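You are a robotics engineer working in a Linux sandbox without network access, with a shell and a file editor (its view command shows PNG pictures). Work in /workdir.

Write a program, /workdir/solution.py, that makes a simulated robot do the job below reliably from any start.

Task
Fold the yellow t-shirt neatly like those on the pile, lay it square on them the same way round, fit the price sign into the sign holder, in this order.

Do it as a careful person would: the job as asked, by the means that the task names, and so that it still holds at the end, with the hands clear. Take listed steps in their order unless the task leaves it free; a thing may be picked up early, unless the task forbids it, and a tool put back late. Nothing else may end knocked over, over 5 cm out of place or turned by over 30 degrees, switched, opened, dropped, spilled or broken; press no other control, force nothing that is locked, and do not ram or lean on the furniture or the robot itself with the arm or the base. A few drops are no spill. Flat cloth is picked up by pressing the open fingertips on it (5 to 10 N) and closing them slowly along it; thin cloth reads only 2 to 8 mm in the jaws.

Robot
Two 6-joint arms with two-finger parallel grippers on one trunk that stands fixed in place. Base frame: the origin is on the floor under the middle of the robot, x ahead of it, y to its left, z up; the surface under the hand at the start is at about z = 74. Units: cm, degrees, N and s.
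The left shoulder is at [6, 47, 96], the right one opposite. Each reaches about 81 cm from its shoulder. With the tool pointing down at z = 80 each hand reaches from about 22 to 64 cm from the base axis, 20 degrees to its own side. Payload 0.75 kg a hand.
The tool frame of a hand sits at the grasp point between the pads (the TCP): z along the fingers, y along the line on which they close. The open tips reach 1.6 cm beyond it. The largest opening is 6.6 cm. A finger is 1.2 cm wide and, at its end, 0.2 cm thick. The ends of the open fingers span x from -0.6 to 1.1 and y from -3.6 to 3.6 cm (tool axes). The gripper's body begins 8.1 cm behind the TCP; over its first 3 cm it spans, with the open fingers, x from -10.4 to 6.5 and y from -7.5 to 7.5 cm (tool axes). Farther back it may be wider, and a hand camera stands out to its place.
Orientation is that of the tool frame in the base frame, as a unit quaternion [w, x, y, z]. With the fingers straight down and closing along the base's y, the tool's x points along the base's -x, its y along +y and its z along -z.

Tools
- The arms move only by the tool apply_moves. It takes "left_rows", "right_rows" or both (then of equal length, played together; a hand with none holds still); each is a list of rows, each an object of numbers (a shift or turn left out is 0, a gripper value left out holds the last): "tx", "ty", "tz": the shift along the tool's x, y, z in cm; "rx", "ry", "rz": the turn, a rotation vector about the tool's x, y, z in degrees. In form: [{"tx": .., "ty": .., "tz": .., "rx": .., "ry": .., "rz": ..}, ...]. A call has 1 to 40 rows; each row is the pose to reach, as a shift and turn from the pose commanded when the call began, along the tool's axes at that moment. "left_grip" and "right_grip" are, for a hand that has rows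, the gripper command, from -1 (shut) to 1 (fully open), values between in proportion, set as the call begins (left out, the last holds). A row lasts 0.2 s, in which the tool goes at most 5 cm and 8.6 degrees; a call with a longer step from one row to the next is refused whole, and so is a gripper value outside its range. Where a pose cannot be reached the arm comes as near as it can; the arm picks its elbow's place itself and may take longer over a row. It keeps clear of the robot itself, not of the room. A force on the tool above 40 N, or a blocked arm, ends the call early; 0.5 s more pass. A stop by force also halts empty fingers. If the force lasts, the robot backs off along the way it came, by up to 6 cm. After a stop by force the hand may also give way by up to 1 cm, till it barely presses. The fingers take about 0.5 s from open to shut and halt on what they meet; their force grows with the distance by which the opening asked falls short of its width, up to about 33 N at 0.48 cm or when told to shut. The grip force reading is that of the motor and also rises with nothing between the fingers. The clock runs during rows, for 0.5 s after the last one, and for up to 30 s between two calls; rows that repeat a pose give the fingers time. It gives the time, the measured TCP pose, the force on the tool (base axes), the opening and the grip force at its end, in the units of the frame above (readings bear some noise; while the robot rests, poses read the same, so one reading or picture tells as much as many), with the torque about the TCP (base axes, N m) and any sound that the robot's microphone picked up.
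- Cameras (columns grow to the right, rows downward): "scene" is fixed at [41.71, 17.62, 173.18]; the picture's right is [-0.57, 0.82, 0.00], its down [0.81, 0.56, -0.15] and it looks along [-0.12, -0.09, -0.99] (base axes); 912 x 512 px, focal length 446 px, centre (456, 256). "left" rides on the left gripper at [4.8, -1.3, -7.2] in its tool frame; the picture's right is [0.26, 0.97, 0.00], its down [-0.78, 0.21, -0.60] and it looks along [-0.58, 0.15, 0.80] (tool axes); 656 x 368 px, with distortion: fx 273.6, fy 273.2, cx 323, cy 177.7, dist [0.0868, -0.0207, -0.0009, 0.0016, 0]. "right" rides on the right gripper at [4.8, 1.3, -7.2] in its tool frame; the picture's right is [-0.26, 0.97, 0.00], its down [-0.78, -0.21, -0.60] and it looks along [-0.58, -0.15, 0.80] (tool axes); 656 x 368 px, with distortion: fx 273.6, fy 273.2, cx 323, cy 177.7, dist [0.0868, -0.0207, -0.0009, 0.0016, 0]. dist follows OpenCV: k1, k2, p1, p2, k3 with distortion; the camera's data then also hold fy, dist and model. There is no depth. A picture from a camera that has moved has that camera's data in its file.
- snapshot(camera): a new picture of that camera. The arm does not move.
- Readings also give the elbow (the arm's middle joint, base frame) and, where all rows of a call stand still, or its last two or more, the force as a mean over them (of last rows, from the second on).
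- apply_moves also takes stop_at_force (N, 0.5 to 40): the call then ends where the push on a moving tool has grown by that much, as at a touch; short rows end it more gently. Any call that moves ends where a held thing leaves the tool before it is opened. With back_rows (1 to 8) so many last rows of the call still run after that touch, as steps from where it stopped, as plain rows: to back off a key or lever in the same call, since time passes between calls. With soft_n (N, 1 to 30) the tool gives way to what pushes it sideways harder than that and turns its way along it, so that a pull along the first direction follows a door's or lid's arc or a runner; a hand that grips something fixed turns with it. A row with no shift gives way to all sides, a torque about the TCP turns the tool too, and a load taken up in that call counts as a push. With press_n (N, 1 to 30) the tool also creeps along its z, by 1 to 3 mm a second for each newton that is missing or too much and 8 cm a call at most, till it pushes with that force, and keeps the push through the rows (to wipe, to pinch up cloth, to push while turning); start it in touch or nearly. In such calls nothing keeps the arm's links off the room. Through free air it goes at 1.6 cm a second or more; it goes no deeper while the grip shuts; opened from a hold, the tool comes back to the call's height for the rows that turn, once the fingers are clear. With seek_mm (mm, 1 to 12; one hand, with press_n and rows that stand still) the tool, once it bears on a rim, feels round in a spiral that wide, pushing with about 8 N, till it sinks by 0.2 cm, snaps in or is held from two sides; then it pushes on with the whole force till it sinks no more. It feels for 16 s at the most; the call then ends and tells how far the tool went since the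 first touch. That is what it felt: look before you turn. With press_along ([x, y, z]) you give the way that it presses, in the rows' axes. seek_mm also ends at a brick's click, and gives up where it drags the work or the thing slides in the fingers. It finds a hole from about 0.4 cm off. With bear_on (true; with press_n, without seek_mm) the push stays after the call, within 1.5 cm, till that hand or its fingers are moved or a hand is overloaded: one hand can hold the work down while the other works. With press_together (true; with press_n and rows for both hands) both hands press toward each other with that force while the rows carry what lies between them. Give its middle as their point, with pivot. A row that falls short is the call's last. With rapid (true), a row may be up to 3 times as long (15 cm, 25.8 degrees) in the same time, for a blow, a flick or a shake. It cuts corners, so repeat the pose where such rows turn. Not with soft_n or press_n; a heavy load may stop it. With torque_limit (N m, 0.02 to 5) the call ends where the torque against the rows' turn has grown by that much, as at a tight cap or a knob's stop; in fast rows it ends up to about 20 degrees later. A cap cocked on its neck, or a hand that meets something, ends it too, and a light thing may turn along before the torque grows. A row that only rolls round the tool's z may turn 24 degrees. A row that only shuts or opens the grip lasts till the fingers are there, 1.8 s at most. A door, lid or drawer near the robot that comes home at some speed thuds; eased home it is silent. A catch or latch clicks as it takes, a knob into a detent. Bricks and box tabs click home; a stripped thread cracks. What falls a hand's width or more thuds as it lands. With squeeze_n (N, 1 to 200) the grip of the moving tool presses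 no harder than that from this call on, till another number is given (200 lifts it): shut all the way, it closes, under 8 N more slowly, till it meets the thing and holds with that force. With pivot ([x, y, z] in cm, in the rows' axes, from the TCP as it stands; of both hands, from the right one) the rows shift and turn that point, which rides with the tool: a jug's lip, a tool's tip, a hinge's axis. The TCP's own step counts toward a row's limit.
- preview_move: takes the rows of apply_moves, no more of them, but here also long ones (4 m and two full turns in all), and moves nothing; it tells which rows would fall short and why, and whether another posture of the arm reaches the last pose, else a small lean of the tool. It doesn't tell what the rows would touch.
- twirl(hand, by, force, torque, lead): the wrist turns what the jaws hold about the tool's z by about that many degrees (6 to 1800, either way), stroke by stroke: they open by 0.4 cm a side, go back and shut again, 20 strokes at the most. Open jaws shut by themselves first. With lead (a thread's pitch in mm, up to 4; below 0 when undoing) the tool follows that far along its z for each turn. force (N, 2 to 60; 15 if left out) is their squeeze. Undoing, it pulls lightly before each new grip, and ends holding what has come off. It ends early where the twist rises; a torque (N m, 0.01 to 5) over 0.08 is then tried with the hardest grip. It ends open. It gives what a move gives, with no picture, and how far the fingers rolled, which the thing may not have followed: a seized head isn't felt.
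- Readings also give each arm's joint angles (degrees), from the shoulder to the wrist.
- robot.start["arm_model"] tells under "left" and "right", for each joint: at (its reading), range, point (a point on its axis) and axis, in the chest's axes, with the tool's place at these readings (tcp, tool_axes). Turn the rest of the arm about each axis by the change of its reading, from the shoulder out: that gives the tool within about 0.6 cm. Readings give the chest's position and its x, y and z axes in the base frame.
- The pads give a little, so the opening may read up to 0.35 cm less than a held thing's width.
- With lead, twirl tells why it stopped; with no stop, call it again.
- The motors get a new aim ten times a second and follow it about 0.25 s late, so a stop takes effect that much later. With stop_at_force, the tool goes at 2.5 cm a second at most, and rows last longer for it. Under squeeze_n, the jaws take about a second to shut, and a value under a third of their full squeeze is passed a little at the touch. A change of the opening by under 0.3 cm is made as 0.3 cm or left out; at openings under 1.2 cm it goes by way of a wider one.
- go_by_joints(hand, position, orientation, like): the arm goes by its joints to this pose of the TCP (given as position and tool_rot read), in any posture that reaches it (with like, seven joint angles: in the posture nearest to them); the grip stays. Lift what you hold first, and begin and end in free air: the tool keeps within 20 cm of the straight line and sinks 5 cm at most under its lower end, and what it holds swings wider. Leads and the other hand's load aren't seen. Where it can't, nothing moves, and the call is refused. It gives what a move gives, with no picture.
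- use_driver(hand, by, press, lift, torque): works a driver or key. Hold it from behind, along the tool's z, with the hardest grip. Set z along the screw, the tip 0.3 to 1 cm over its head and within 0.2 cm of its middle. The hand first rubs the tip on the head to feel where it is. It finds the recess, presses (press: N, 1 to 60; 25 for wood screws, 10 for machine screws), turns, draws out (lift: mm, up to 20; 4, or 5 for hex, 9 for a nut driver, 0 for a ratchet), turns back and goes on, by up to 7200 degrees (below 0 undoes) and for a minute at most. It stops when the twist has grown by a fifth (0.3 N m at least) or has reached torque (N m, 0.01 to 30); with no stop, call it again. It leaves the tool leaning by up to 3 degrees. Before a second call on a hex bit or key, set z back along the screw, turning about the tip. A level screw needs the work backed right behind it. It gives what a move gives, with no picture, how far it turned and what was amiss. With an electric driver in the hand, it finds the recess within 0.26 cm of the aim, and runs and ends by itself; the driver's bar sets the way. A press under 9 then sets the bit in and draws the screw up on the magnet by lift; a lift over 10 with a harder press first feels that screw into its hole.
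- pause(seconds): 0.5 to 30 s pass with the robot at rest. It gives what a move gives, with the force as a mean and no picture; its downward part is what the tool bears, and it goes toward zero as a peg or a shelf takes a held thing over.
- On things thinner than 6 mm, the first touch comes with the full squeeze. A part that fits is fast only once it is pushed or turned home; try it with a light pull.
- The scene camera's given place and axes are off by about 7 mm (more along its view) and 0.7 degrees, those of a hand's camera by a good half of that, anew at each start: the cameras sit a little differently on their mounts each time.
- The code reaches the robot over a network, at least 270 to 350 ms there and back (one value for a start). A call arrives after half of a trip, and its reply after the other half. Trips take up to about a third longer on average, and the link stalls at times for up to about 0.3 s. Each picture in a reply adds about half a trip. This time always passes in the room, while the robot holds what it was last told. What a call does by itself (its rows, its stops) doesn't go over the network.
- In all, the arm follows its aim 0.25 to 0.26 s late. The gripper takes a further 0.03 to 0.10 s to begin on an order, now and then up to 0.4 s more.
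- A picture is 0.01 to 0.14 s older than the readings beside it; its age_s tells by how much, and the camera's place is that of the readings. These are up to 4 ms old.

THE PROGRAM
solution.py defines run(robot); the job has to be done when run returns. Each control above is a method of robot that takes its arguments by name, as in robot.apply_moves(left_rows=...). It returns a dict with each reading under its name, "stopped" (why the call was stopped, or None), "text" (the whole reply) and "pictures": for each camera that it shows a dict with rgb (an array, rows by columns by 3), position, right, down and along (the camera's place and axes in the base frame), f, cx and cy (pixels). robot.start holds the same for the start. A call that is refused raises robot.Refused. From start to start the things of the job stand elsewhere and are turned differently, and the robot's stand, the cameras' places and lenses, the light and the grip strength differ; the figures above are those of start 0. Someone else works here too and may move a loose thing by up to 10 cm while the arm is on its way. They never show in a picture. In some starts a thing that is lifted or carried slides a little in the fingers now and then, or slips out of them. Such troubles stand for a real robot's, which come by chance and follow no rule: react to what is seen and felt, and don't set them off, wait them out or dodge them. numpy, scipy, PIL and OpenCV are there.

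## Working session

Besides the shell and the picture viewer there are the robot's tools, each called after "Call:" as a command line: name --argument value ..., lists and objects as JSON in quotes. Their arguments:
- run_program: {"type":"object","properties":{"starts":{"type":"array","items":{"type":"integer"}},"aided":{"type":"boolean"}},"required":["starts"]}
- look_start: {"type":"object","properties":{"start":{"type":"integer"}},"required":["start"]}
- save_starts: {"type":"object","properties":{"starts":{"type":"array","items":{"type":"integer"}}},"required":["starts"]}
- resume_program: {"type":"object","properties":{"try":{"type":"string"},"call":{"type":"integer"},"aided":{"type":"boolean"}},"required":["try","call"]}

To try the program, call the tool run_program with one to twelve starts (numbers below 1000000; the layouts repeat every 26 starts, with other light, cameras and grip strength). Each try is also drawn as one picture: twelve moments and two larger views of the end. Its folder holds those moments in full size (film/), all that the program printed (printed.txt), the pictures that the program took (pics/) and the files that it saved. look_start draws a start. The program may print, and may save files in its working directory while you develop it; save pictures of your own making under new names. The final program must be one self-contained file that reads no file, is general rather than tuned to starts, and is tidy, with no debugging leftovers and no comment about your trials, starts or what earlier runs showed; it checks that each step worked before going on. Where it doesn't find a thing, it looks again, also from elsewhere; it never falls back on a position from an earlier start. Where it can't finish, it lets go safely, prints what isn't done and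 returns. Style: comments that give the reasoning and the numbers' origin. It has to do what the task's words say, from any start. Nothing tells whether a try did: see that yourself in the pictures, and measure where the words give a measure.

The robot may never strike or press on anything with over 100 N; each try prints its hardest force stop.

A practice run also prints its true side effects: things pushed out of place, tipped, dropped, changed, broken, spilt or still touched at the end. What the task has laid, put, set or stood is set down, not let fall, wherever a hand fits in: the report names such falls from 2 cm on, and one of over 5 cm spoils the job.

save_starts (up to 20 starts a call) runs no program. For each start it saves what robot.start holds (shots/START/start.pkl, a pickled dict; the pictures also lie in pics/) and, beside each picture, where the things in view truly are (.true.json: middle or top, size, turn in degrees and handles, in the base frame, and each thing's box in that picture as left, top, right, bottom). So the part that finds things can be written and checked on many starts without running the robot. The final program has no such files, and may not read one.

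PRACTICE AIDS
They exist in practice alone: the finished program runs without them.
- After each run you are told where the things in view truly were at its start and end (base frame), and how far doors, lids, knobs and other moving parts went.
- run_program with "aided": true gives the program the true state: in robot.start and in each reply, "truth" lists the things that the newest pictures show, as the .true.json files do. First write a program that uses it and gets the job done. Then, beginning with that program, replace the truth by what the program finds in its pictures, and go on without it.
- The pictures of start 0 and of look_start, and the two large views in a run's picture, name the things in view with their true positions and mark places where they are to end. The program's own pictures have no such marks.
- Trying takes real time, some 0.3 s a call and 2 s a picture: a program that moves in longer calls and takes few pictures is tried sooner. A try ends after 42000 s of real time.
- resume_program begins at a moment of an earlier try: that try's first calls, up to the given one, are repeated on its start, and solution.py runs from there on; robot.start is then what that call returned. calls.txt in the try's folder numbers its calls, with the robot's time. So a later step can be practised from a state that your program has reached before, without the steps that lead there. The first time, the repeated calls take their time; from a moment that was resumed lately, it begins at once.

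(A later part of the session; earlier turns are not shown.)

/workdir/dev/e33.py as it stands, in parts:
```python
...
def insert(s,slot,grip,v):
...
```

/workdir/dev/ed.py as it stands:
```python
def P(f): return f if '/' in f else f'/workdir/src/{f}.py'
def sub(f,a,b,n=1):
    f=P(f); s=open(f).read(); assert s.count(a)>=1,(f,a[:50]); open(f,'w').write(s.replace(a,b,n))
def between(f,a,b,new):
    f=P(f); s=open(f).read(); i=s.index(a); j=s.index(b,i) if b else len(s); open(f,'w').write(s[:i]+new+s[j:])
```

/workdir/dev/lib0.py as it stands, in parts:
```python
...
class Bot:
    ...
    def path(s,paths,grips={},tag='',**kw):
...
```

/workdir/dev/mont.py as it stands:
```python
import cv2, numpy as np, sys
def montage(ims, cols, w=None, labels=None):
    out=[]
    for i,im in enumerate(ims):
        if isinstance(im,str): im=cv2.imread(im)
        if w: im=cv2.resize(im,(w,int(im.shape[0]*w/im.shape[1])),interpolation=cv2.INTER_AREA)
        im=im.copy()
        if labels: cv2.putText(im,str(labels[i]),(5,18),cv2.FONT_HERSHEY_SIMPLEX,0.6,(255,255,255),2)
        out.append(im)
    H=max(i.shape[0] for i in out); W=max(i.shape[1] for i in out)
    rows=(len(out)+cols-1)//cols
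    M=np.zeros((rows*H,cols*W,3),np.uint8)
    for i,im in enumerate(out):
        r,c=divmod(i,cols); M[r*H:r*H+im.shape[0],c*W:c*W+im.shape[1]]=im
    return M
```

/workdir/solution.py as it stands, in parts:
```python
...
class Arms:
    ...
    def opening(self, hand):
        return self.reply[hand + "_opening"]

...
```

```bash
cd /workdir; rm -rf /tmp/src_058; cp -r src /tmp/src_058; python3 dev/rr.py 058; for d in runs/058_*; do echo -n "${d:5}: "; grep -hE "^HEM" $d/log.txt | awk '{printf "(%s %s %s) ",$2,$3,$4}';  grep -hE "^GRIP" $d/log.txt | sed -E 's/GRIP (.)[a-z]* .*\(([0-9.]+), [0-9.]+\)\]/\1\2/' | tr '\n' ' '; grep -hE "^(SIZE|PACKET|STATE squared)" $d/log.txt | cut -c1-32 | tr '\n' ' '; grep -h ^TIPS $d/log.txt | tail -1; done; python3 dev/wd.py 058 | head -13; python3 dev/pk.py 058 "332 333 334 335 336 337 338 339 340 341 342 343" "^STATE laid" 11 4
```

```text
058_start332 23 [-1.0, 0.3, -5.8, 19.4, 17.4, 9.6, -0.3, -0.2, 0.2, 1.3, 82.2] [[-10.6, -6.7], [8.8, -8.7], [9.4, 8.7], [-11.5, 7.8]] [18.9, 22.9, 2.1]
058_start333 23 [0.0, 0.1, -3.0, 20.2, 17.8, 10.0, -0.4, -0.2, 0.6, -0.4, 81.5] [[-10.0, -7.7], [10.2, -8.7], [10.7, 9.1], [-10.7, 7.7]] [18.9, 22.9, 2.1]
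058_start334 23 [0.1, -0.1, 2.5, 20.3, 17.4, 9.7, -0.5, 0.1, 0.3, -0.8, 81.5] [[-9.2, -8.8], [11.1, -8.0], [9.8, 9.4], [-11.4, 7.0]] [18.9, 22.9, 2.1]
058_start335 23 [-1.7, 0.1, -6.0, 20.9, 19.3, 9.0, -1.3, -0.4, 0.1, -1.5, 81.8] [[-11.3, -7.2], [9.5, -9.4], [7.4, 9.8], [-12.4, 7.1]] [18.9, 22.9, 2.1]
058_start336 23 [0.4, -0.0, -4.1, 20.5, 18.0, 9.5, 0.0, 0.0, 0.1, -0.9, 82.0] [[-9.7, -7.8], [10.7, -9.3], [11.4, 8.7], [-10.6, 8.2]] [18.9, 22.9, 2.1]
058_start337 24 [-0.5, 0.9, 0.9, 19.6, 19.3, 10.7, -0.8, 0.0, 0.5, 0.1, 83.5] [[-9.5, -8.2], [10.1, -7.9], [7.9, 11.3], [-10.5, 8.4]] [18.9, 22.9, 2.1]
058_start338 23 [-1.3, 0.7, -0.2, 21.4, 19.7, 8.9, -1.4, -0.7, 0.4, -0.7, 82.9] [[-11.0, -8.1], [10.4, -8.2], [7.0, 11.3], [-11.6, 8.0]] [18.9, 22.9, 2.1]
058_start339 23 [-1.6, 1.6, -2.7, 19.8, 20.0, 9.3, -0.0, -0.1, 0.3, -2.5, 81.3] [[-10.2, -7.4], [9.6, -8.4], [6.9, 11.4], [-12.6, 11.0]] [18.9, 22.9, 2.1]
058_start340 23 [0.3, -0.4, 0.3, 19.3, 16.1, 8.8, -0.1, -0.4, 0.2, -0.5, 82.0] [[-9.0, -9.0], [10.3, -9.0], [10.6, 7.2], [-10.8, 9.3]] [18.9, 22.9, 2.1]
058_start341 23 [-1.3, 0.8, 2.9, 20.2, 18.7, 8.6, -1.1, -0.3, 0.1, -0.8, 83.2] [[-9.9, -8.7], [10.2, -7.7], [7.1, 10.7], [-12.6, 8.9]] [18.9, 22.9, 2.1]
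058_start342 23 [0.3, -1.1, -1.6, 21.1, 14.8, 10.3, -1.5, -0.3, 0.4, 0.5, 83.1] [[-10.2, -8.1], [10.9, -8.7], [11.3, 6.2], [-10.7, 6.4]] [18.9, 22.9, 2.1]
058_start343 23 [-0.9, 0.0, -5.5, 18.9, 20.1, 8.9, 0.0, 0.1, 0.2, -1.5, 81.7] [[-9.4, -8.3], [9.4, -10.1], [8.8, 10.0], [-12.5, 8.6]] [18.9, 22.9, 2.1]
mid x y, turn, len, wid, neck x y, pile est x y h, top
[-0.7  0.1 -2.2 20.2 18.3  9.4 -0.4 -0.2  0.3 -0.7 82. ]
[0.8 0.7 3.  0.7 1.6 0.6 0.5 0.2 0.2 0.9 0.7]
058_start332: (34.69 6.94 0.34) l0.3 r0.24 l0.34 r0.29 r0.34 l0.3 SIZE 0.34 0.98 PACKET [-0.07 -1.19] -3.22 0.691 TIPS 0.4 1.7
058_start333: (35.5 6.0 0.34) l0.3 r0.23 l0.34 r0.27 r0.34 l0.3 SIZE 0.34 0.98 PACKET [0.76 0.12] -3.04 0.71061 TIPS 0.5 1.2
058_start334: (34.44 4.31 0.39) l0.25 r0.26 l0.28 r0.3 r0.39 l0.4 SIZE 0.39 0.98 PACKET [0.16 0.37] 1.62 0.594900 TIPS 1.0 1.6
058_start335: (26.06 1.5 0.37) l0.23 r0.23 l0.0 r0.3 l0.18 l0.3 r0.37 l0.32 SIZE 0.37 0.98 PACKET [-0.33 -0.96] -8.25 0.544 TIPS 0.7 0.9
058_start336: (38.56 14.75 0.38) l0.26 r0.19 l0.22 r0.29 l0.32 r0.38 l0.26 SIZE 0.38 0.98 PACKET [-0.08  0.12] 1.8 0.67602 TIPS 0.9 1.1
058_start337: (38.31 3.69 0.28) l0.3 l0.15 r0.25 l0.23 r0.32 r0.29 l0.29 SIZE 0.28 1.09 PACKET [ 0.66 -0.92] -2.88 0.686 TIPS 1.1 2.1
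058_start338: (45.88 3.38 0.29) l0.23 r0.26 l0.34 r0.31 r0.29 l0.3 SIZE 0.29 1.07 PACKET [-0.28 -0.97] -4.3 0.7235 TIPS 0.8 0.8
058_start339: (36.12 3.75 0.28) l0.32 r0.28 l0.28 r0.32 r0.28 l0.24 SIZE 0.28 1.09 PACKET [0.41 0.5 ] -0.69 0.52952 TIPS 0.9 1.2
058_start340: (33.12 6.38 0.29) l0.26 r0.15 l0.31 r0.2 r0.29 l0.34 SIZE 0.29 1.07 PACKET [ 0.62 -1.4 ] 1.24 0.6994 TIPS 1.4 1.6
058_start341: (40.44 4.62 0.3) l0.16 r0.3 l0.3 r0.3 r0.3 l0.32 SIZE 0.28 1.09 PACKET [-0.83 -1.19] -2.43 0.726 TIPS 1.3 1.7
058_start342: (42.0 8.5 0.3) l0.3 l0.33 r0.26 l0.4 r0.33 r0.3 l0.33 SIZE 0.26 1.09 PACKET [ 0.56 -1.39] -4.06 0.716 TIPS 0.7 0.8
058_start343: (30.81 2.56 0.32) l0.24 r0.24 l0.3 r0.24 r0.35 l0.32 SIZE 0.3 1.05 PACKET [-0.66 -0.3 ] 2.99 0.6321 TIPS 0.9 1.2
  lay   run     n  open  wfar wnear right  left   top    zc   thR   thL    vL    vR  land    dh  ftop  dtop  hemw  hemL  hemR    dR    dL
    0    58   338    30  19.4  16.1  -8.5    11  82.9  79.6  0.29   0.3  -8.1  -8.2  -2.5  -3.5  79.1  80.5  30.6  0.77  -3.2  69.7  61.7
    1    58   339    30  19.6  18.3  -8.3  11.4  81.3  79.3  0.28  0.24  -8.4  -8.4 -0.31  -4.3  77.4  80.2  30.4   4.1  -4.1    72  67.2
    2    58   340    29  16.1  18.3  -9.1     7    82  79.6  0.29  0.34  -8.2  -7.9  -1.5  -3.5  80.3    80  30.8   2.1  -2.6  64.6  69.1
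    3    58   341    30  18.4  17.6  -7.7  10.7  83.2  79.5   0.3  0.32  -8.2  -7.9  0.03  -4.2  76.9  80.3  29.6   3.3  -3.7  68.6  68.7
    4    58   342    26  14.8  14.4  -9.2   5.6  83.1    80   0.3  0.33  -8.6    -8  -2.7   2.3  79.8  80.1  26.6  -1.1  -2.7  72.4  66.4
    5    58   343    29  20.1  16.8 -10.1    10  81.7  79.4  0.32  0.32  -8.2  -8.4    -0  -6.1  79.3  80.8  30.5   2.5  -8.3  72.6  68.6
   20    58   332    26  17.4  14.5  -9.1   8.3  82.2  79.7  0.34   0.3  -8.3    -8  -2.5   2.1  80.5    80  31.8   1.2  -1.5  71.7  68.7
   21    58   333    26  17.8  15.4  -9.3   8.5  81.5  79.5  0.34   0.3  -8.2  -7.7  -2.5  -1.4  77.5  80.1  28.7  0.97  -6.1  71.1  68.9
   22    58   334    27  17.3  15.8  -8.1   9.2  81.5  79.4  0.39   0.4  -8.2  -8.2  -1.1    -5  78.5  79.9    31  0.43  -5.5  70.3  69.6
   23    58   335    27  19.2  14.2  -9.3   9.9  81.8  79.4  0.37  0.32  -8.6  -8.3 -0.25    -5  80.3  80.3  30.1  0.31  -7.1  72.1  70.3
   24    58   336    27    18    16  -9.2   8.8    82  79.5  0.38  0.26  -8.2    -8  -1.9  -2.9  80.2  79.8  30.9   2.5    -4  71.1  65.3
   25    58   337    29  19.2  16.6  -8.4  10.8  83.5  79.7  0.28  0.29  -8.2  -8.5  -1.3  -2.8  80.3  80.7  28.2 -0.51  -3.2  71.1  71.1
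numpy/lib/_function_base_impl.py:3065: RuntimeWarning: invalid value encountered in divide
  c /= stddev[:, None]
numpy/lib/_function_base_impl.py:3066: RuntimeWarning: invalid value encountered in divide
  c /= stddev[None, :]
```

View /workdir/view/a.jpg

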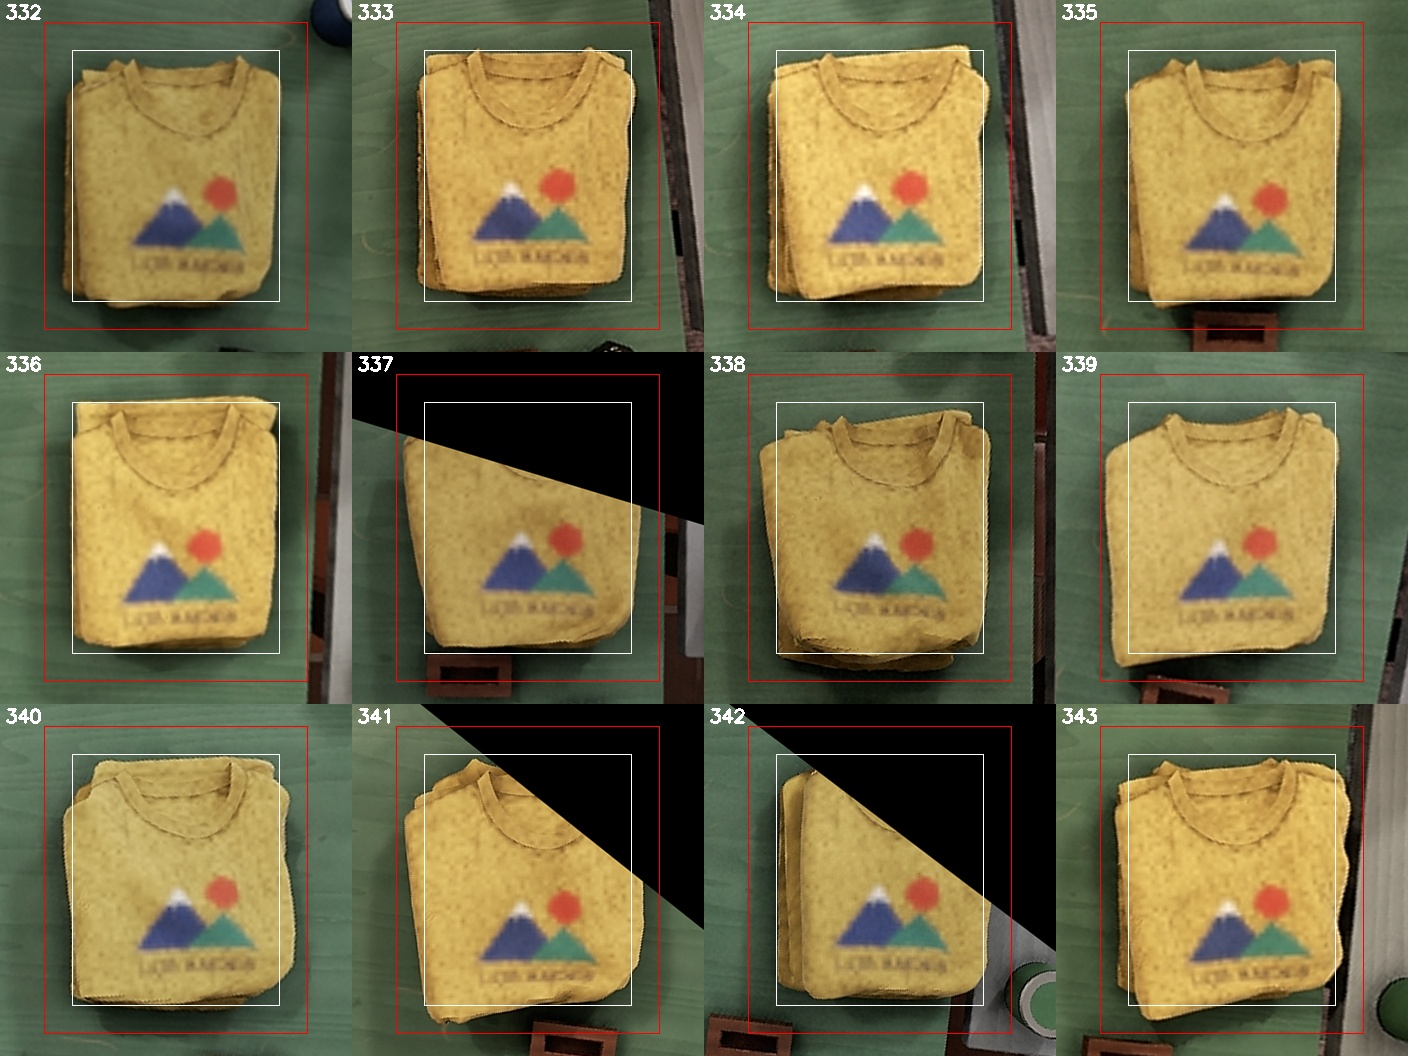

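```bash
cd /workdir && grep -n "np.interp" src/p5.py && sed -n '/def lay(/,/def square_packet/p' src/p5.py
```

```text
632:        size = np.interp(self.arms.opening("right"), (0.28, 0.34), (1.09, 0.98))
    def lay(self, along, headings):
        """Hang the doubled shirt from its right crease and lay it on the pile in a Z."""
        pile, near = self.room.pile, self.arms.tip("left")
        # A hand that twisted would pleat the cloth. Both only lean, away from each other; the left
        # one keeps the nearer to its arm's plane the more the arm is stretched, lest the forearm roll over.
        aside = 6 + 30 * ramp(distance("left", near), 72, 60)
        leans = {"left": 50 * way(max(headings["left"] - 45, bearing("left", near) - aside) - 90),
                 "right": 35 * way(headings["right"] - 5 - 90)}

        def pose(hand, point):
            return leaned(hand, carrying(hand, point)[0], Rot.from_rotvec(leans[hand], degrees=True) * aim(headings[hand]))

        def stages(*path):
            # The fold's end hangs lower and farther right than the collar's. The left hand makes up
            # for that, which swings the lower edge toward it; so both hands keep ahead while high.
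            extra = {"left": vec(1.6, 0.6, 1.0), "right": vec(1.6, 0, 0)}
            return [{hand: pile(*vec(along[hand], left, PILE_TOP + z) + extra[hand] * ramp(z, 2, 10.8)) for hand in HANDS}
                    for left, z in path]

        self.carry({hand: [pose(hand, at(self.arms.tip(hand), PILE_TOP + 13))] for hand in HANDS}, step=2.5, hold=1)
        self.carry({hand: [pose(hand, stage[hand]) for stage in stages((-1, 25), (-6.5, 38))] for hand in HANDS}, step=3.5, hold=2)
        # The left sleeve and flap go down leftward, and are drawn on a little, which smooths them.
        sweep = np.array([(-1.7, 22.2), (2.7, 17.3), (6.7, 17.3), (10.7, 17.3), (10.3, 13.2),
                          # The front goes back over them, while the right flap trails under it.
                          (7.7, 12.3), (3.7, 10), (-3.3, 5), (-6.2, 2.9), (-6.2, 2.9)])
        # From a thin hold at the shoulder, the shirt would come out 2 cm narrower than from a thick one.
        size = np.interp(self.arms.opening("right"), (0.28, 0.34), (1.09, 0.98))
        log('SIZE', self.arms.opening("right"), size)  #DEV
        self.lead(stages((-6.5, 33), (-6.5, 27.5 * size), *size * sweep), pose)
        self.leave_fold(-pile.left)

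    def square_packet(self):
```

```bash
cd /workdir && python3 dev/wd.py 057 058 2>&1 | tail -40; cat final.sh
```

```text
  lay   run     n  open  wfar wnear right  left   top    zc   thR   thL    vL    vR  land    dh  ftop  dtop  hemw  hemL  hemR    dR    dL
    0    58   338    30  19.4  16.1  -8.5    11  82.9  79.6  0.29   0.3  -8.1  -8.2  -2.5  -3.5  79.1  80.5  30.6  0.77  -3.2  69.7  61.7
    1    58   339    30  19.6  18.3  -8.3  11.4  81.3  79.3  0.28  0.24  -8.4  -8.4 -0.31  -4.3  77.4  80.2  30.4   4.1  -4.1    72  67.2
    2    57   314    25  15.8  13.7  -7.4   8.4  82.3  79.8  0.26  0.29  -8.7  -8.7   0.3  -3.9  80.4  79.8  30.8  -1.8    -3  69.6    69
    2    58   340    29  16.1  18.3  -9.1     7    82  79.6  0.29  0.34  -8.2  -7.9  -1.5  -3.5  80.3    80  30.8   2.1  -2.6  64.6  69.1
    3    58   341    30  18.4  17.6  -7.7  10.7  83.2  79.5   0.3  0.32  -8.2  -7.9  0.03  -4.2  76.9  80.3  29.6   3.3  -3.7  68.6  68.7
    4    58   342    26  14.8  14.4  -9.2   5.6  83.1    80   0.3  0.33  -8.6    -8  -2.7   2.3  79.8  80.1  26.6  -1.1  -2.7  72.4  66.4
    5    58   343    29  20.1  16.8 -10.1    10  81.7  79.4  0.32  0.32  -8.2  -8.4    -0  -6.1  79.3  80.8  30.5   2.5  -8.3  72.6  68.6
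   10    57   322    25  15.6  14.1  -7.4   8.2    83  79.8  0.26  0.37  -8.6  -8.2  -2.5  -4.2  76.7  79.8  28.8  -4.2  -3.3  74.6  67.1
   11    57   323    25  15.5    14  -6.6   8.9  82.2  79.8  0.27  0.31  -8.3    -8 -0.41  -4.8  77.6    80  30.3  -1.5  -3.8  71.4  67.5
   12    57   324    28  17.8  15.9  -8.6   9.3  81.5  79.4  0.35  0.33  -8.2  -8.6  -1.8  -6.9    79  79.8  30.5  0.57    -5  71.6    68
   13    57   325    28  17.4  16.6  -7.8   9.6  81.8  79.4  0.41  0.31  -8.3  -8.2    -2  -2.9  77.9  79.8  29.5   2.1  -5.4  70.5  68.3
   14    57   326    27  17.9  15.9  -8.5   9.4  82.5  79.7  0.31   0.5  -8.4  -8.2  -1.1  -4.6  77.8  79.6    30  -1.9  -1.9  72.4  69.6
   15    57   327    29    16  17.5  -6.3   9.7  81.8  79.5  0.35  0.35  -8.4  -8.9  0.15  -4.4  78.2  80.2  30.2     2  -5.2  70.5  65.4
   16    57   328    28  18.7  15.6    -9   9.7  81.7  79.4  0.33   0.3  -8.1  -8.5  -1.3  -3.1  77.8  79.8  29.5   2.9  -5.8  70.1  66.9
   17    57   329    27  15.4  15.9  -7.1   8.3  82.4  79.7  0.26  0.36  -8.1  -8.3 -0.12  -3.2  79.1  79.9  30.3  -1.7  -2.7    73  70.9
   18    57   330    30  20.1  18.2 -10.3   9.8  81.7  79.3  0.41  0.32  -8.1  -8.3    -3  -2.2    77  80.6  24.8   3.7  -6.2  73.3  68.7
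   19    57   331    28  18.3  17.3    -9   9.3  81.6  79.5  0.36  0.34  -8.2  -7.8 -0.68    -5  76.9  80.1  29.6  0.21  -6.2  70.4    69
   20    58   332    26  17.4  14.5  -9.1   8.3  82.2  79.7  0.34   0.3  -8.3    -8  -2.5   2.1  80.5    80  31.8   1.2  -1.5  71.7  68.7
   21    58   333    26  17.8  15.4  -9.3   8.5  81.5  79.5  0.34   0.3  -8.2  -7.7  -2.5  -1.4  77.5  80.1  28.7  0.97  -6.1  71.1  68.9
   22    58   334    27  17.3  15.8  -8.1   9.2  81.5  79.4  0.39   0.4  -8.2  -8.2  -1.1    -5  78.5  79.9    31  0.43  -5.5  70.3  69.6
   23    57   309    29  19.3    16  -8.1  11.2  81.9  79.4   0.4  0.35  -8.4  -8.9  -1.2  -2.8  77.8    80  28.7  0.31  -7.5  72.4  70.4
   23    58   335    27  19.2  14.2  -9.3   9.9  81.8  79.4  0.37  0.32  -8.6  -8.3 -0.25    -5  80.3  80.3  30.1  0.31  -7.1  72.1  70.3
   24    58   336    27    18    16  -9.2   8.8    82  79.5  0.38  0.26  -8.2    -8  -1.9  -2.9  80.2  79.8  30.9   2.5    -4  71.1  65.3
   25    58   337    29  19.2  16.6  -8.4  10.8  83.5  79.7  0.28  0.29  -8.2  -8.5  -1.3  -2.8  80.3  80.7  28.2 -0.51  -3.2  71.1  71.1
-0.16  0.18  0.35  1.00  0.67  0.87 -0.23  0.65 -0.10 -0.63  0.24 -0.16  0.57 -0.21  0.09 -0.23 -0.18  0.57 -0.16  0.71 -0.30 -0.27 -0.13
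 0.19  0.25  0.22  0.67  1.00  0.45 -0.58  0.78 -0.26 -0.73  0.41 -0.23  0.43 -0.11 -0.04 -0.23 -0.14  0.56 -0.14  0.58 -0.55  0.10  0.04
-0.13  0.10  0.38  0.87  0.45  1.00 -0.19  0.40 -0.24 -0.59  0.23 -0.06  0.59  0.01  0.11 -0.23 -0.29  0.39 -0.15  0.70 -0.20 -0.35 -0.00
#!/bin/sh
cd /workdir; cat src/p1.py src/p2.py src/p3.py src/p4.py src/p5.py src/p6.py | grep -v '#DEV' > ${1:-solution.py}
```

```bash
cd /workdir && python3 - <<'E'
import sys; sys.path.insert(0,'dev')
from ed import sub
sub('p5','np.interp(self.arms.opening("right"), (0.28, 0.34), (1.09, 0.98))','np.interp(self.arms.opening("right"), (0.26, 0.34), (1.055, 0.98))')
E
./final.sh; python3 dev/lint.py solution.py; wc solution.py; cp solution.py keep/solution_059.py; rm -rf /tmp/src_059; cp -r src /tmp/src_059; grep -n "DEV\|truth\|open(" solution.py | head
```

```text
unused top set() unused methods set()
longest 143 lines 2028
  2028  13372 107793 solution.py
```

Call:
run_program --starts '[344,345,346,347,348,349,350,351,352,353,354,355]'

```text
start 344: the program ran to its end; ended at 398 s after 220 calls; force stops 0; side effects: none; picture: runs/059_start344/film.png
truly, at the start (base frame, cm): yellow t-shirt middle [59.9, 24.5, 77.2], its own corners (two of the hem, then the upper outer ends) [[51.6, 24.1, 74.2], [58.7, 25.0, 74.2], [63.3, 13.6, 74.1], [55.2, 32.6, 74.1]], the middle of its top edge [67.3, 21.0, 74.5], 19% lying open; price sign middle [36.8, -11.0, 76.5], turned -74.0 degrees; sign holder top [38.5, -4.0, 74.6], turned -90.0 degrees; folded yellow t-shirt middle [57.5, 2.2, 77.1], turned -90.0 degrees; folded yellow t-shirt middle [57.3, 2.4, 75.0], turned -92.0 degrees; lacquer tin middle [46.0, -31.0, 77.1], turned 0.0 degrees
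truly, at the end (base frame, cm): yellow t-shirt middle [56.6, 1.0, 79.6], its own corners (two of the hem, then the upper outer ends) [[66.5, 1.7, 78.8], [67.1, -2.7, 78.3], [59.6, 5.4, 79.6], [57.2, -1.5, 79.0]], the middle of its top edge [67.4, 0.4, 78.9], 28% lying open; price sign middle [38.4, -4.1, 77.1], turned -90.0 degrees; lacquer tin middle [45.5, -51.0, 77.1], turned 0.0 degrees; striped napkin middle [50.9, 66.3, 76.5], its own corners [[43.1, 67.8, 74.1], [47.1, 60.0, 74.2], [46.5, 57.2, 74.1], [61.1, 70.6, 75.0]], 19% lying open; lacquer tin middle [47.0, -41.0, 77.1], turned 0.0 degrees
Done: the t-shirt lies folded on the pile, and the price sign is in its holder.

start 345: the program ran to its end; ended at 394 s after 210 calls; force stops 0; side effects: none; picture: runs/059_start345/film.png
truly, at the start (base frame, cm): yellow t-shirt middle [61.1, 19.9, 77.2], its own corners (two of the hem, then the upper outer ends) [[53.1, 17.6, 74.2], [59.8, 20.2, 74.2], [66.9, 10.1, 74.1], [54.6, 26.7, 74.1]], the middle of its top edge [69.0, 18.3, 74.5], 19% lying open; price sign middle [34.3, -19.8, 76.5], turned -118.0 degrees; sign holder top [38.5, -14.0, 74.6], turned -90.0 degrees
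truly, at the end (base frame, cm): yellow t-shirt middle [58.8, -10.7, 79.4], its own corners (two of the hem, then the upper outer ends) [[67.8, -12.9, 78.3], [67.3, -16.8, 78.3], [60.7, -6.4, 79.1], [58.5, -14.5, 78.3]], the middle of its top edge [69.1, -13.2, 79.1], 27% lying open; price sign middle [38.4, -13.9, 77.1], turned -91.0 degrees; sign holder top [38.5, -14.0, 74.6], turned -90.0 degrees; lacquer tin middle [45.5, -61.0, 77.1], turned 0.0 degrees; lacquer tin middle [47.0, -51.0, 77.1], turned 0.0 degrees; striped napkin middle [50.9, 56.3, 76.5], its own corners [[43.0, 57.8, 74.1], [47.0, 50.0, 74.2], [46.6, 47.2, 74.1], [61.0, 60.6, 75.1]], 19% lying open; lacquer tin middle [46.0, -41.0, 77.1], turned 0.0 degrees
Done: the t-shirt lies folded on the pile, and the price sign is in its holder.

start 346: the program ran to its end; ended at 395 s after 220 calls; force stops 0; side effects: none; picture: runs/059_start346/film.png
truly, at the start (base frame, cm): yellow t-shirt middle [55.2, 25.8, 77.2], its own corners (two of the hem, then the upper outer ends) [[47.1, 23.6, 74.2], [53.9, 26.1, 74.2], [60.9, 15.9, 74.1], [48.8, 32.7, 74.1]], the middle of its top edge [63.1, 24.0, 74.5], 19% lying open; price sign middle [31.2, -22.5, 76.5], turned -103.0 degrees; sign holder top [33.5, -14.0, 74.6], turned -90.0 degrees; folded yellow t-shirt middle [50.3, -16.3, 77.1], turned -74.0 degrees; folded yellow t-shirt middle [50.1, -15.5, 75.0], turned -77.0 degrees; lacquer tin middle [41.0, -41.0, 77.1], turned 0.0 degrees
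truly, at the end (base frame, cm): yellow t-shirt middle [46.7, -15.4, 79.5], its own corners (two of the hem, then the upper outer ends) [[53.3, -14.6, 78.7], [57.8, -18.0, 78.3], [49.2, -13.1, 79.9], [46.2, -18.7, 78.7]], the middle of its top edge [57.8, -14.1, 78.6], 29% lying open; price sign middle [33.5, -14.0, 77.1], turned -90.0 degrees; sign holder top [33.5, -14.0, 74.6], turned -90.0 degrees; lacquer tin middle [40.5, -61.0, 77.1], turned 0.0 degrees; lacquer tin middle [42.0, -51.0, 77.1], turned 0.0 degrees; striped napkin middle [45.9, 56.3, 76.5], its own corners [[38.0, 57.8, 74.1], [42.0, 50.0, 74.2], [41.5, 47.3, 74.1], [56.0, 60.6, 75.0]], 19% lying open; lacquer tin middle [41.0, -41.0, 77.1], turned 0.0 degrees
Done: the t-shirt lies folded on the pile, and the price sign is in its holder.

start 347: the program ran to its end; ended at 376 s after 206 calls; force stops 0; side effects: none; picture: runs/059_start347/film.png
truly, at the start (base frame, cm): yellow t-shirt middle [61.3, 32.9, 77.2], its own corners (two of the hem, then the upper outer ends) [[53.1, 31.5, 74.2], [60.0, 33.3, 74.2], [66.1, 22.6, 74.1], [55.5, 40.3, 74.1]], the middle of its top edge [69.1, 30.4, 74.5], 19% lying open; price sign middle [34.7, -17.1, 76.5], turned -94.0 degrees; sign holder top [38.5, -4.0, 74.6], turned -90.0 degrees; lacquer tin middle [46.0, -31.0, 77.1], turned 0.0 degrees; folded yellow t-shirt middle [59.8, -8.0, 77.1], turned -82.0 degrees; folded yellow t-shirt middle [59.8, -7.2, 75.0], turned -85.0 degrees; lacquer tin middle [47.0, -41.0, 77.1], turned 0.0 degrees
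truly, at the end (base frame, cm): yellow t-shirt middle [56.0, -6.5, 79.4], its own corners (two of the hem, then the upper outer ends) [[65.5, -3.7, 78.3], [66.9, -10.8, 78.6], [56.7, -2.3, 79.1], [58.4, -9.4, 78.2]], the middle of its top edge [66.3, -6.5, 78.8], 28% lying open; price sign middle [38.5, -3.9, 77.1], turned -90.0 degrees; lacquer tin middle [45.5, -51.0, 77.1], turned 0.0 degrees; striped napkin middle [50.9, 66.3, 76.5], its own corners [[43.1, 67.8, 74.1], [47.1, 60.0, 74.2], [46.5, 57.2, 74.1], [61.1, 70.6, 75.0]], 19% lying open; lacquer tin middle [47.0, -41.0, 77.1], turned 0.0 degrees
Done: the t-shirt lies folded on the pile, and the price sign is in its holder.

start 348: the program ran to its end; ended at 378 s after 209 calls; force stops 0; side effects: none; picture: runs/059_start348/film.png
truly, at the start (base frame, cm): yellow t-shirt middle [62.5, 32.0, 77.2], its own corners (two of the hem, then the upper outer ends) [[54.5, 29.6, 74.2], [61.2, 32.2, 74.2], [68.5, 22.3, 74.1], [55.9, 38.6, 74.1]], the middle of its top edge [70.5, 30.5, 74.5], 19% lying open; price sign middle [38.0, -10.9, 76.5], turned -93.0 degrees; sign holder top [38.5, -4.0, 74.6], turned -90.0 degrees; folded yellow t-shirt middle [55.5, -2.1, 77.1], turned -68.0 degrees; folded yellow t-shirt middle [55.2, -1.8, 75.0], turned -70.0 degrees; lacquer tin middle [46.0, -31.0, 77.1], turned 0.0 degrees
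truly, at the end (base frame, cm): yellow t-shirt middle [52.6, -0.6, 79.4], its own corners (two of the hem, then the upper outer ends) [[60.4, -0.3, 78.3], [65.7, -2.2, 78.3], [52.0, 1.3, 80.7], [54.3, -0.3, 78.2]], the middle of its top edge [62.3, 2.9, 79.0], 27% lying open; price sign middle [38.4, -3.9, 77.1], turned -91.0 degrees; lacquer tin middle [45.5, -51.0, 77.1], turned 0.0 degrees; lacquer tin middle [47.0, -41.0, 77.1], turned 0.0 degrees
Done: the t-shirt lies folded on the pile, and the price sign is in its holder.

start 349: the program ran to its end; ended at 364 s after 207 calls; force stops 0; side effects: none; picture: runs/059_start349/film.png
truly, at the start (base frame, cm): yellow t-shirt middle [52.9, 33.3, 77.2], its own corners (two of the hem, then the upper outer ends) [[45.1, 30.4, 74.2], [51.6, 33.5, 74.2], [59.6, 24.1, 74.1], [45.9, 39.5, 74.1]], the middle of its top edge [61.0, 32.4, 74.5], 19% lying open; price sign middle [38.1, -16.8, 76.5], turned -93.0 degrees; sign holder top [38.5, -4.0, 74.6], turned -90.0 degrees; folded yellow t-shirt middle [57.9, -4.1, 77.1], turned -88.0 degrees; folded yellow t-shirt middle [57.7, -3.7, 75.0], turned -91.0 degrees; lacquer tin middle [46.0, -31.0, 77.1], turned 0.0 degrees; striped napkin middle [50.9, 66.3, 76.5], its own corners [[43.1, 67.8, 74.1], [47.1, 60.0, 74.2], [46.5, 57.2, 74.1], [61.1, 70.6, 75.0]], 19% lying open; cinnamon tin middle [70.0, 55.0, 76.3], turned -90.0 degrees; chocolate pack middle [70.0, 60.5, 76.5], turned 0.0 degrees; lacquer tin middle [47.0, -41.0, 77.1], turned 0.0 degrees
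truly, at the end (base frame, cm): yellow t-shirt middle [53.1, -5.0, 79.6], its own corners (two of the hem, then the upper outer ends) [[60.7, -6.1, 78.3], [64.6, -8.7, 78.3], [56.0, -0.3, 79.2], [54.4, -6.7, 78.8]], the middle of its top edge [63.8, -4.6, 78.6], 27% lying open; price sign middle [38.6, -3.9, 77.1], turned -91.0 degrees; sign holder top [38.5, -4.0, 74.6], turned -90.0 degrees; lacquer tin middle [45.5, -51.0, 77.1], turned 0.0 degrees; striped napkin middle [50.9, 66.3, 76.5], its own corners [[43.1, 67.8, 74.1], [47.1, 60.0, 74.2], [46.5, 57.2, 74.1], [61.1, 70.6, 75.0]], 19% lying open; lacquer tin middle [47.0, -41.0, 77.1], turned 0.0 degrees
Done: the t-shirt lies folded on the pile, and the price sign is in its holder.

start 350: the program ran to its end; ended at 459 s after 249 calls; force stops 0; side effects: none; picture: runs/059_start350/film.png
truly, at the start (base frame, cm): yellow t-shirt middle [57.2, 28.2, 77.2], its own corners (two of the hem, then the upper outer ends) [[49.0, 27.2, 74.2], [56.0, 28.6, 74.2], [61.5, 17.6, 74.1], [51.9, 35.9, 74.1]], the middle of its top edge [64.8, 25.3, 74.5], 19% lying open; price sign middle [41.8, -19.0, 76.5], turned -71.0 degrees; sign holder top [33.5, -9.0, 74.6], turned -90.0 degrees; lacquer tin middle [41.0, -36.0, 77.1], turned 0.0 degrees; folded yellow t-shirt middle [62.5, -2.7, 77.1], turned -68.0 degrees; folded yellow t-shirt middle [62.2, -2.5, 75.0], turned -70.0 degrees; lacquer tin middle [42.0, -46.0, 77.1], turned 0.0 degrees; ink tin middle [75.0, -20.5, 77.1], turned -90.0 degrees
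truly, at the end (base frame, cm): yellow t-shirt middle [59.2, -1.2, 79.5], its own corners (two of the hem, then the upper outer ends) [[67.8, 2.5, 78.3], [71.0, -2.1, 78.3], [60.7, 4.2, 79.5], [61.1, -4.4, 78.3]], the middle of its top edge [69.4, 0.9, 78.9], 27% lying open; price sign middle [33.4, -9.0, 77.1], turned -90.0 degrees; sign holder top [33.5, -9.0, 74.6], turned -90.0 degrees; lacquer tin middle [40.5, -56.0, 77.1], turned 0.0 degrees; striped napkin middle [45.9, 61.3, 76.5], its own corners [[38.1, 62.8, 74.1], [42.0, 55.0, 74.2], [41.5, 52.2, 74.1], [56.1, 65.6, 75.0]], 19% lying open; lacquer tin middle [42.0, -46.0, 77.1], turned 0.0 degrees; lacquer tin middle [41.0, -36.0, 77.1], turned 0.0 degrees
Done: the t-shirt lies folded on the pile, and the price sign is in its holder.

start 351: the program ran to its end; ended at 606 s after 329 calls; force stops 0; side effects: none; picture: runs/059_start351/film.png
truly, at the start (base frame, cm): yellow t-shirt middle [61.2, 29.7, 77.2], its own corners (two of the hem, then the upper outer ends) [[52.9, 30.2, 74.2], [60.0, 30.4, 74.2], [63.5, 18.5, 74.1], [57.3, 38.2, 74.1]], the middle of its top edge [68.2, 25.5, 74.5], 19% lying open; price sign middle [45.5, -14.4, 76.5], turned -102.0 degrees; sign holder top [38.5, -4.0, 74.6], turned -90.0 degrees; lacquer tin middle [46.0, -31.0, 77.1], turned 0.0 degrees; folded yellow t-shirt middle [59.2, 3.4, 77.1], turned -117.0 degrees; folded yellow t-shirt middle [59.0, 4.3, 75.0], turned -119.0 degrees; lacquer tin middle [47.0, -41.0, 77.1], turned 0.0 degrees
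truly, at the end (base frame, cm): yellow t-shirt middle [58.4, 1.7, 79.4], its own corners (two of the hem, then the upper outer ends) [[67.1, 0.0, 78.3], [67.2, -8.8, 78.2], [60.9, 4.7, 79.5], [60.0, 0.0, 78.3]], the middle of its top edge [68.3, -1.8, 78.8], 29% lying open; price sign middle [38.5, -3.9, 77.1], turned -90.0 degrees; sign holder top [38.5, -4.0, 74.6], turned -90.0 degrees; lacquer tin middle [45.5, -51.0, 77.1], turned 0.0 degrees; striped napkin middle [50.9, 66.3, 76.5], its own corners [[43.1, 67.8, 74.1], [47.1, 60.0, 74.2], [46.5, 57.2, 74.1], [61.1, 70.6, 75.0]], 19% lying open; lacquer tin middle [47.0, -41.0, 77.1], turned 0.0 degrees
Done: the t-shirt lies folded on the pile, and the price sign is in its holder.

start 352: the program ran to its end; ended at 428 s after 239 calls; force stops 0; side effects: none; picture: runs/059_start352/film.png
truly, at the start (base frame, cm): yellow t-shirt middle [52.5, 30.1, 77.2], its own corners (two of the hem, then the upper outer ends) [[44.3, 31.9, 74.2], [51.4, 30.9, 74.2], [53.0, 18.7, 74.1], [50.0, 39.1, 74.1]], the middle of its top edge [58.7, 24.8, 74.5], 19% lying open; price sign middle [39.0, -18.4, 76.5], turned -115.0 degrees; sign holder top [38.5, -4.0, 74.6], turned -90.0 degrees; lacquer tin middle [46.0, -31.0, 77.1], turned 0.0 degrees; folded yellow t-shirt middle [59.0, -2.6, 77.1], turned -99.0 degrees; folded yellow t-shirt middle [58.8, -2.8, 75.0], turned -101.0 degrees; lacquer tin middle [47.0, -41.0, 77.1], turned 0.0 degrees
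truly, at the end (base frame, cm): yellow t-shirt middle [54.4, -3.8, 79.5], its own corners (two of the hem, then the upper outer ends) [[63.5, -5.7, 78.3], [62.1, -10.4, 78.3], [58.3, -0.5, 79.1], [54.5, -5.9, 79.0]], the middle of its top edge [64.6, -6.2, 79.1], 26% lying open; price sign middle [38.5, -3.9, 77.1], turned -90.0 degrees; sign holder top [38.5, -4.0, 74.6], turned -90.0 degrees; lacquer tin middle [45.5, -51.0, 77.1], turned 0.0 degrees; striped napkin middle [50.9, 66.3, 76.5], its own corners [[43.0, 67.8, 74.1], [47.0, 60.0, 74.2], [46.5, 57.3, 74.1], [61.0, 70.6, 75.0]], 19% lying open; lacquer tin middle [47.0, -41.0, 77.1], turned 0.0 degrees
Done: the t-shirt lies folded on the pile, and the price sign is in its holder.

start 353: the program ran to its end; ended at 510 s after 272 calls; force stops 0; side effects: none; picture: runs/059_start353/film.png
truly, at the start (base frame, cm): yellow t-shirt middle [53.2, 30.0, 77.2], its own corners (two of the hem, then the upper outer ends) [[45.1, 32.1, 74.2], [52.2, 30.9, 74.2], [53.3, 18.6, 74.1], [51.0, 39.1, 74.1]], the middle of its top edge [59.2, 24.6, 74.5], 19% lying open; price sign middle [52.0, -11.2, 76.5], turned -58.0 degrees; sign holder top [38.5, 1.0, 74.6], turned -90.0 degrees; lacquer tin middle [45.5, -46.0, 77.1], turned 0.0 degrees; lacquer tin middle [47.0, -36.0, 77.1], turned 0.0 degrees
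truly, at the end (base frame, cm): yellow t-shirt middle [64.9, 6.4, 79.5], its own corners (two of the hem, then the upper outer ends) [[74.6, 4.4, 78.3], [74.4, -0.1, 78.3], [67.1, 9.6, 79.0], [62.8, 5.3, 78.8]], the middle of its top edge [74.4, 4.6, 79.3], 28% lying open; price sign middle [38.5, 1.1, 77.1], turned -90.0 degrees; lacquer tin middle [45.5, -46.0, 77.1], turned 0.0 degrees; striped napkin middle [50.9, 71.3, 76.5], its own corners [[43.0, 72.8, 74.1], [47.0, 65.0, 74.2], [46.5, 62.3, 74.1], [61.0, 75.6, 75.0]], 19% lying open; lacquer tin middle [47.0, -36.0, 77.1], turned 0.0 degrees
Done: the t-shirt lies folded on the pile, and the price sign is in its holder.

start 354: the program ran to its end; ended at 386 s after 211 calls; force stops 0; side effects: none; picture: runs/059_start354/film.png
truly, at the start (base frame, cm): yellow t-shirt middle [57.1, 33.7, 77.2], its own corners (two of the hem, then the upper outer ends) [[49.6, 30.0, 74.2], [55.8, 33.7, 74.2], [64.6, 25.2, 74.1], [49.5, 39.2, 74.1]], the middle of its top edge [65.2, 33.6, 74.5], 19% lying open; price sign middle [32.4, -7.5, 76.5], turned -120.0 degrees; sign holder top [33.5, 1.0, 74.6], turned -90.0 degrees; folded yellow t-shirt middle [56.0, -2.8, 77.1], turned -91.0 degrees; folded yellow t-shirt middle [55.9, -2.7, 75.0], turned -94.0 degrees; lacquer tin middle [41.0, -26.0, 77.1], turned 0.0 degrees; lacquer tin middle [42.0, -36.0, 77.1], turned 0.0 degrees; ink tin middle [75.0, -10.5, 77.1], turned -90.0 degrees
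truly, at the end (base frame, cm): yellow t-shirt middle [54.5, -5.6, 79.5], its own corners (two of the hem, then the upper outer ends) [[64.6, -4.7, 78.3], [64.6, -10.7, 78.3], [57.4, -2.1, 79.1], [55.9, -7.9, 78.3]], the middle of its top edge [64.3, -6.5, 79.0], 27% lying open; price sign middle [33.4, 0.9, 77.1], turned -90.0 degrees; sign holder top [33.5, 1.0, 74.6], turned -90.0 degrees; lacquer tin middle [40.5, -46.0, 77.1], turned 0.0 degrees; striped napkin middle [45.9, 71.3, 76.5], its own corners [[38.0, 72.8, 74.1], [42.0, 65.0, 74.2], [41.5, 62.3, 74.1], [56.0, 75.6, 75.0]], 19% lying open; lacquer tin middle [42.0, -36.0, 77.1], turned 0.0 degrees
Done: the t-shirt lies folded on the pile, and the price sign is in its holder.

start 355: the program ran to its end; ended at 484 s after 267 calls; force stops 0; side effects: none; picture: runs/059_start355/film.png
truly, at the start (base frame, cm): yellow t-shirt middle [64.7, 35.2, 77.2], its own corners (two of the hem, then the upper outer ends) [[57.7, 30.7, 74.2], [63.3, 35.1, 74.2], [73.1, 27.6, 74.1], [56.5, 39.8, 74.1]], the middle of its top edge [72.8, 36.0, 74.5], 19% lying open; price sign middle [47.5, -8.2, 76.5], turned -71.0 degrees; sign holder top [43.5, -4.0, 74.6], turned -90.0 degrees; lacquer tin middle [51.0, -31.0, 77.1], turned 0.0 degrees
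truly, at the end (base frame, cm): yellow t-shirt middle [63.8, -4.6, 79.3], its own corners (two of the hem, then the upper outer ends) [[71.3, -5.7, 78.3], [72.0, -15.9, 78.0], [66.2, -2.1, 79.3], [68.0, -8.5, 78.3]], the middle of its top edge [74.0, -8.5, 78.8], 29% lying open; price sign middle [43.5, -3.9, 77.1], turned -90.0 degrees; sign holder top [43.5, -4.0, 74.6], turned -90.0 degrees; lacquer tin middle [50.5, -51.0, 77.1], turned 0.0 degrees; striped napkin middle [55.9, 66.3, 76.5], its own corners [[48.1, 67.8, 74.1], [52.1, 60.0, 74.2], [51.5, 57.2, 74.1], [66.1, 70.6, 75.0]], 19% lying open; lacquer tin middle [52.0, -41.0, 77.1], turned 0.0 degrees
Done: the t-shirt lies folded on the pile, and the price sign is in its holder.
```

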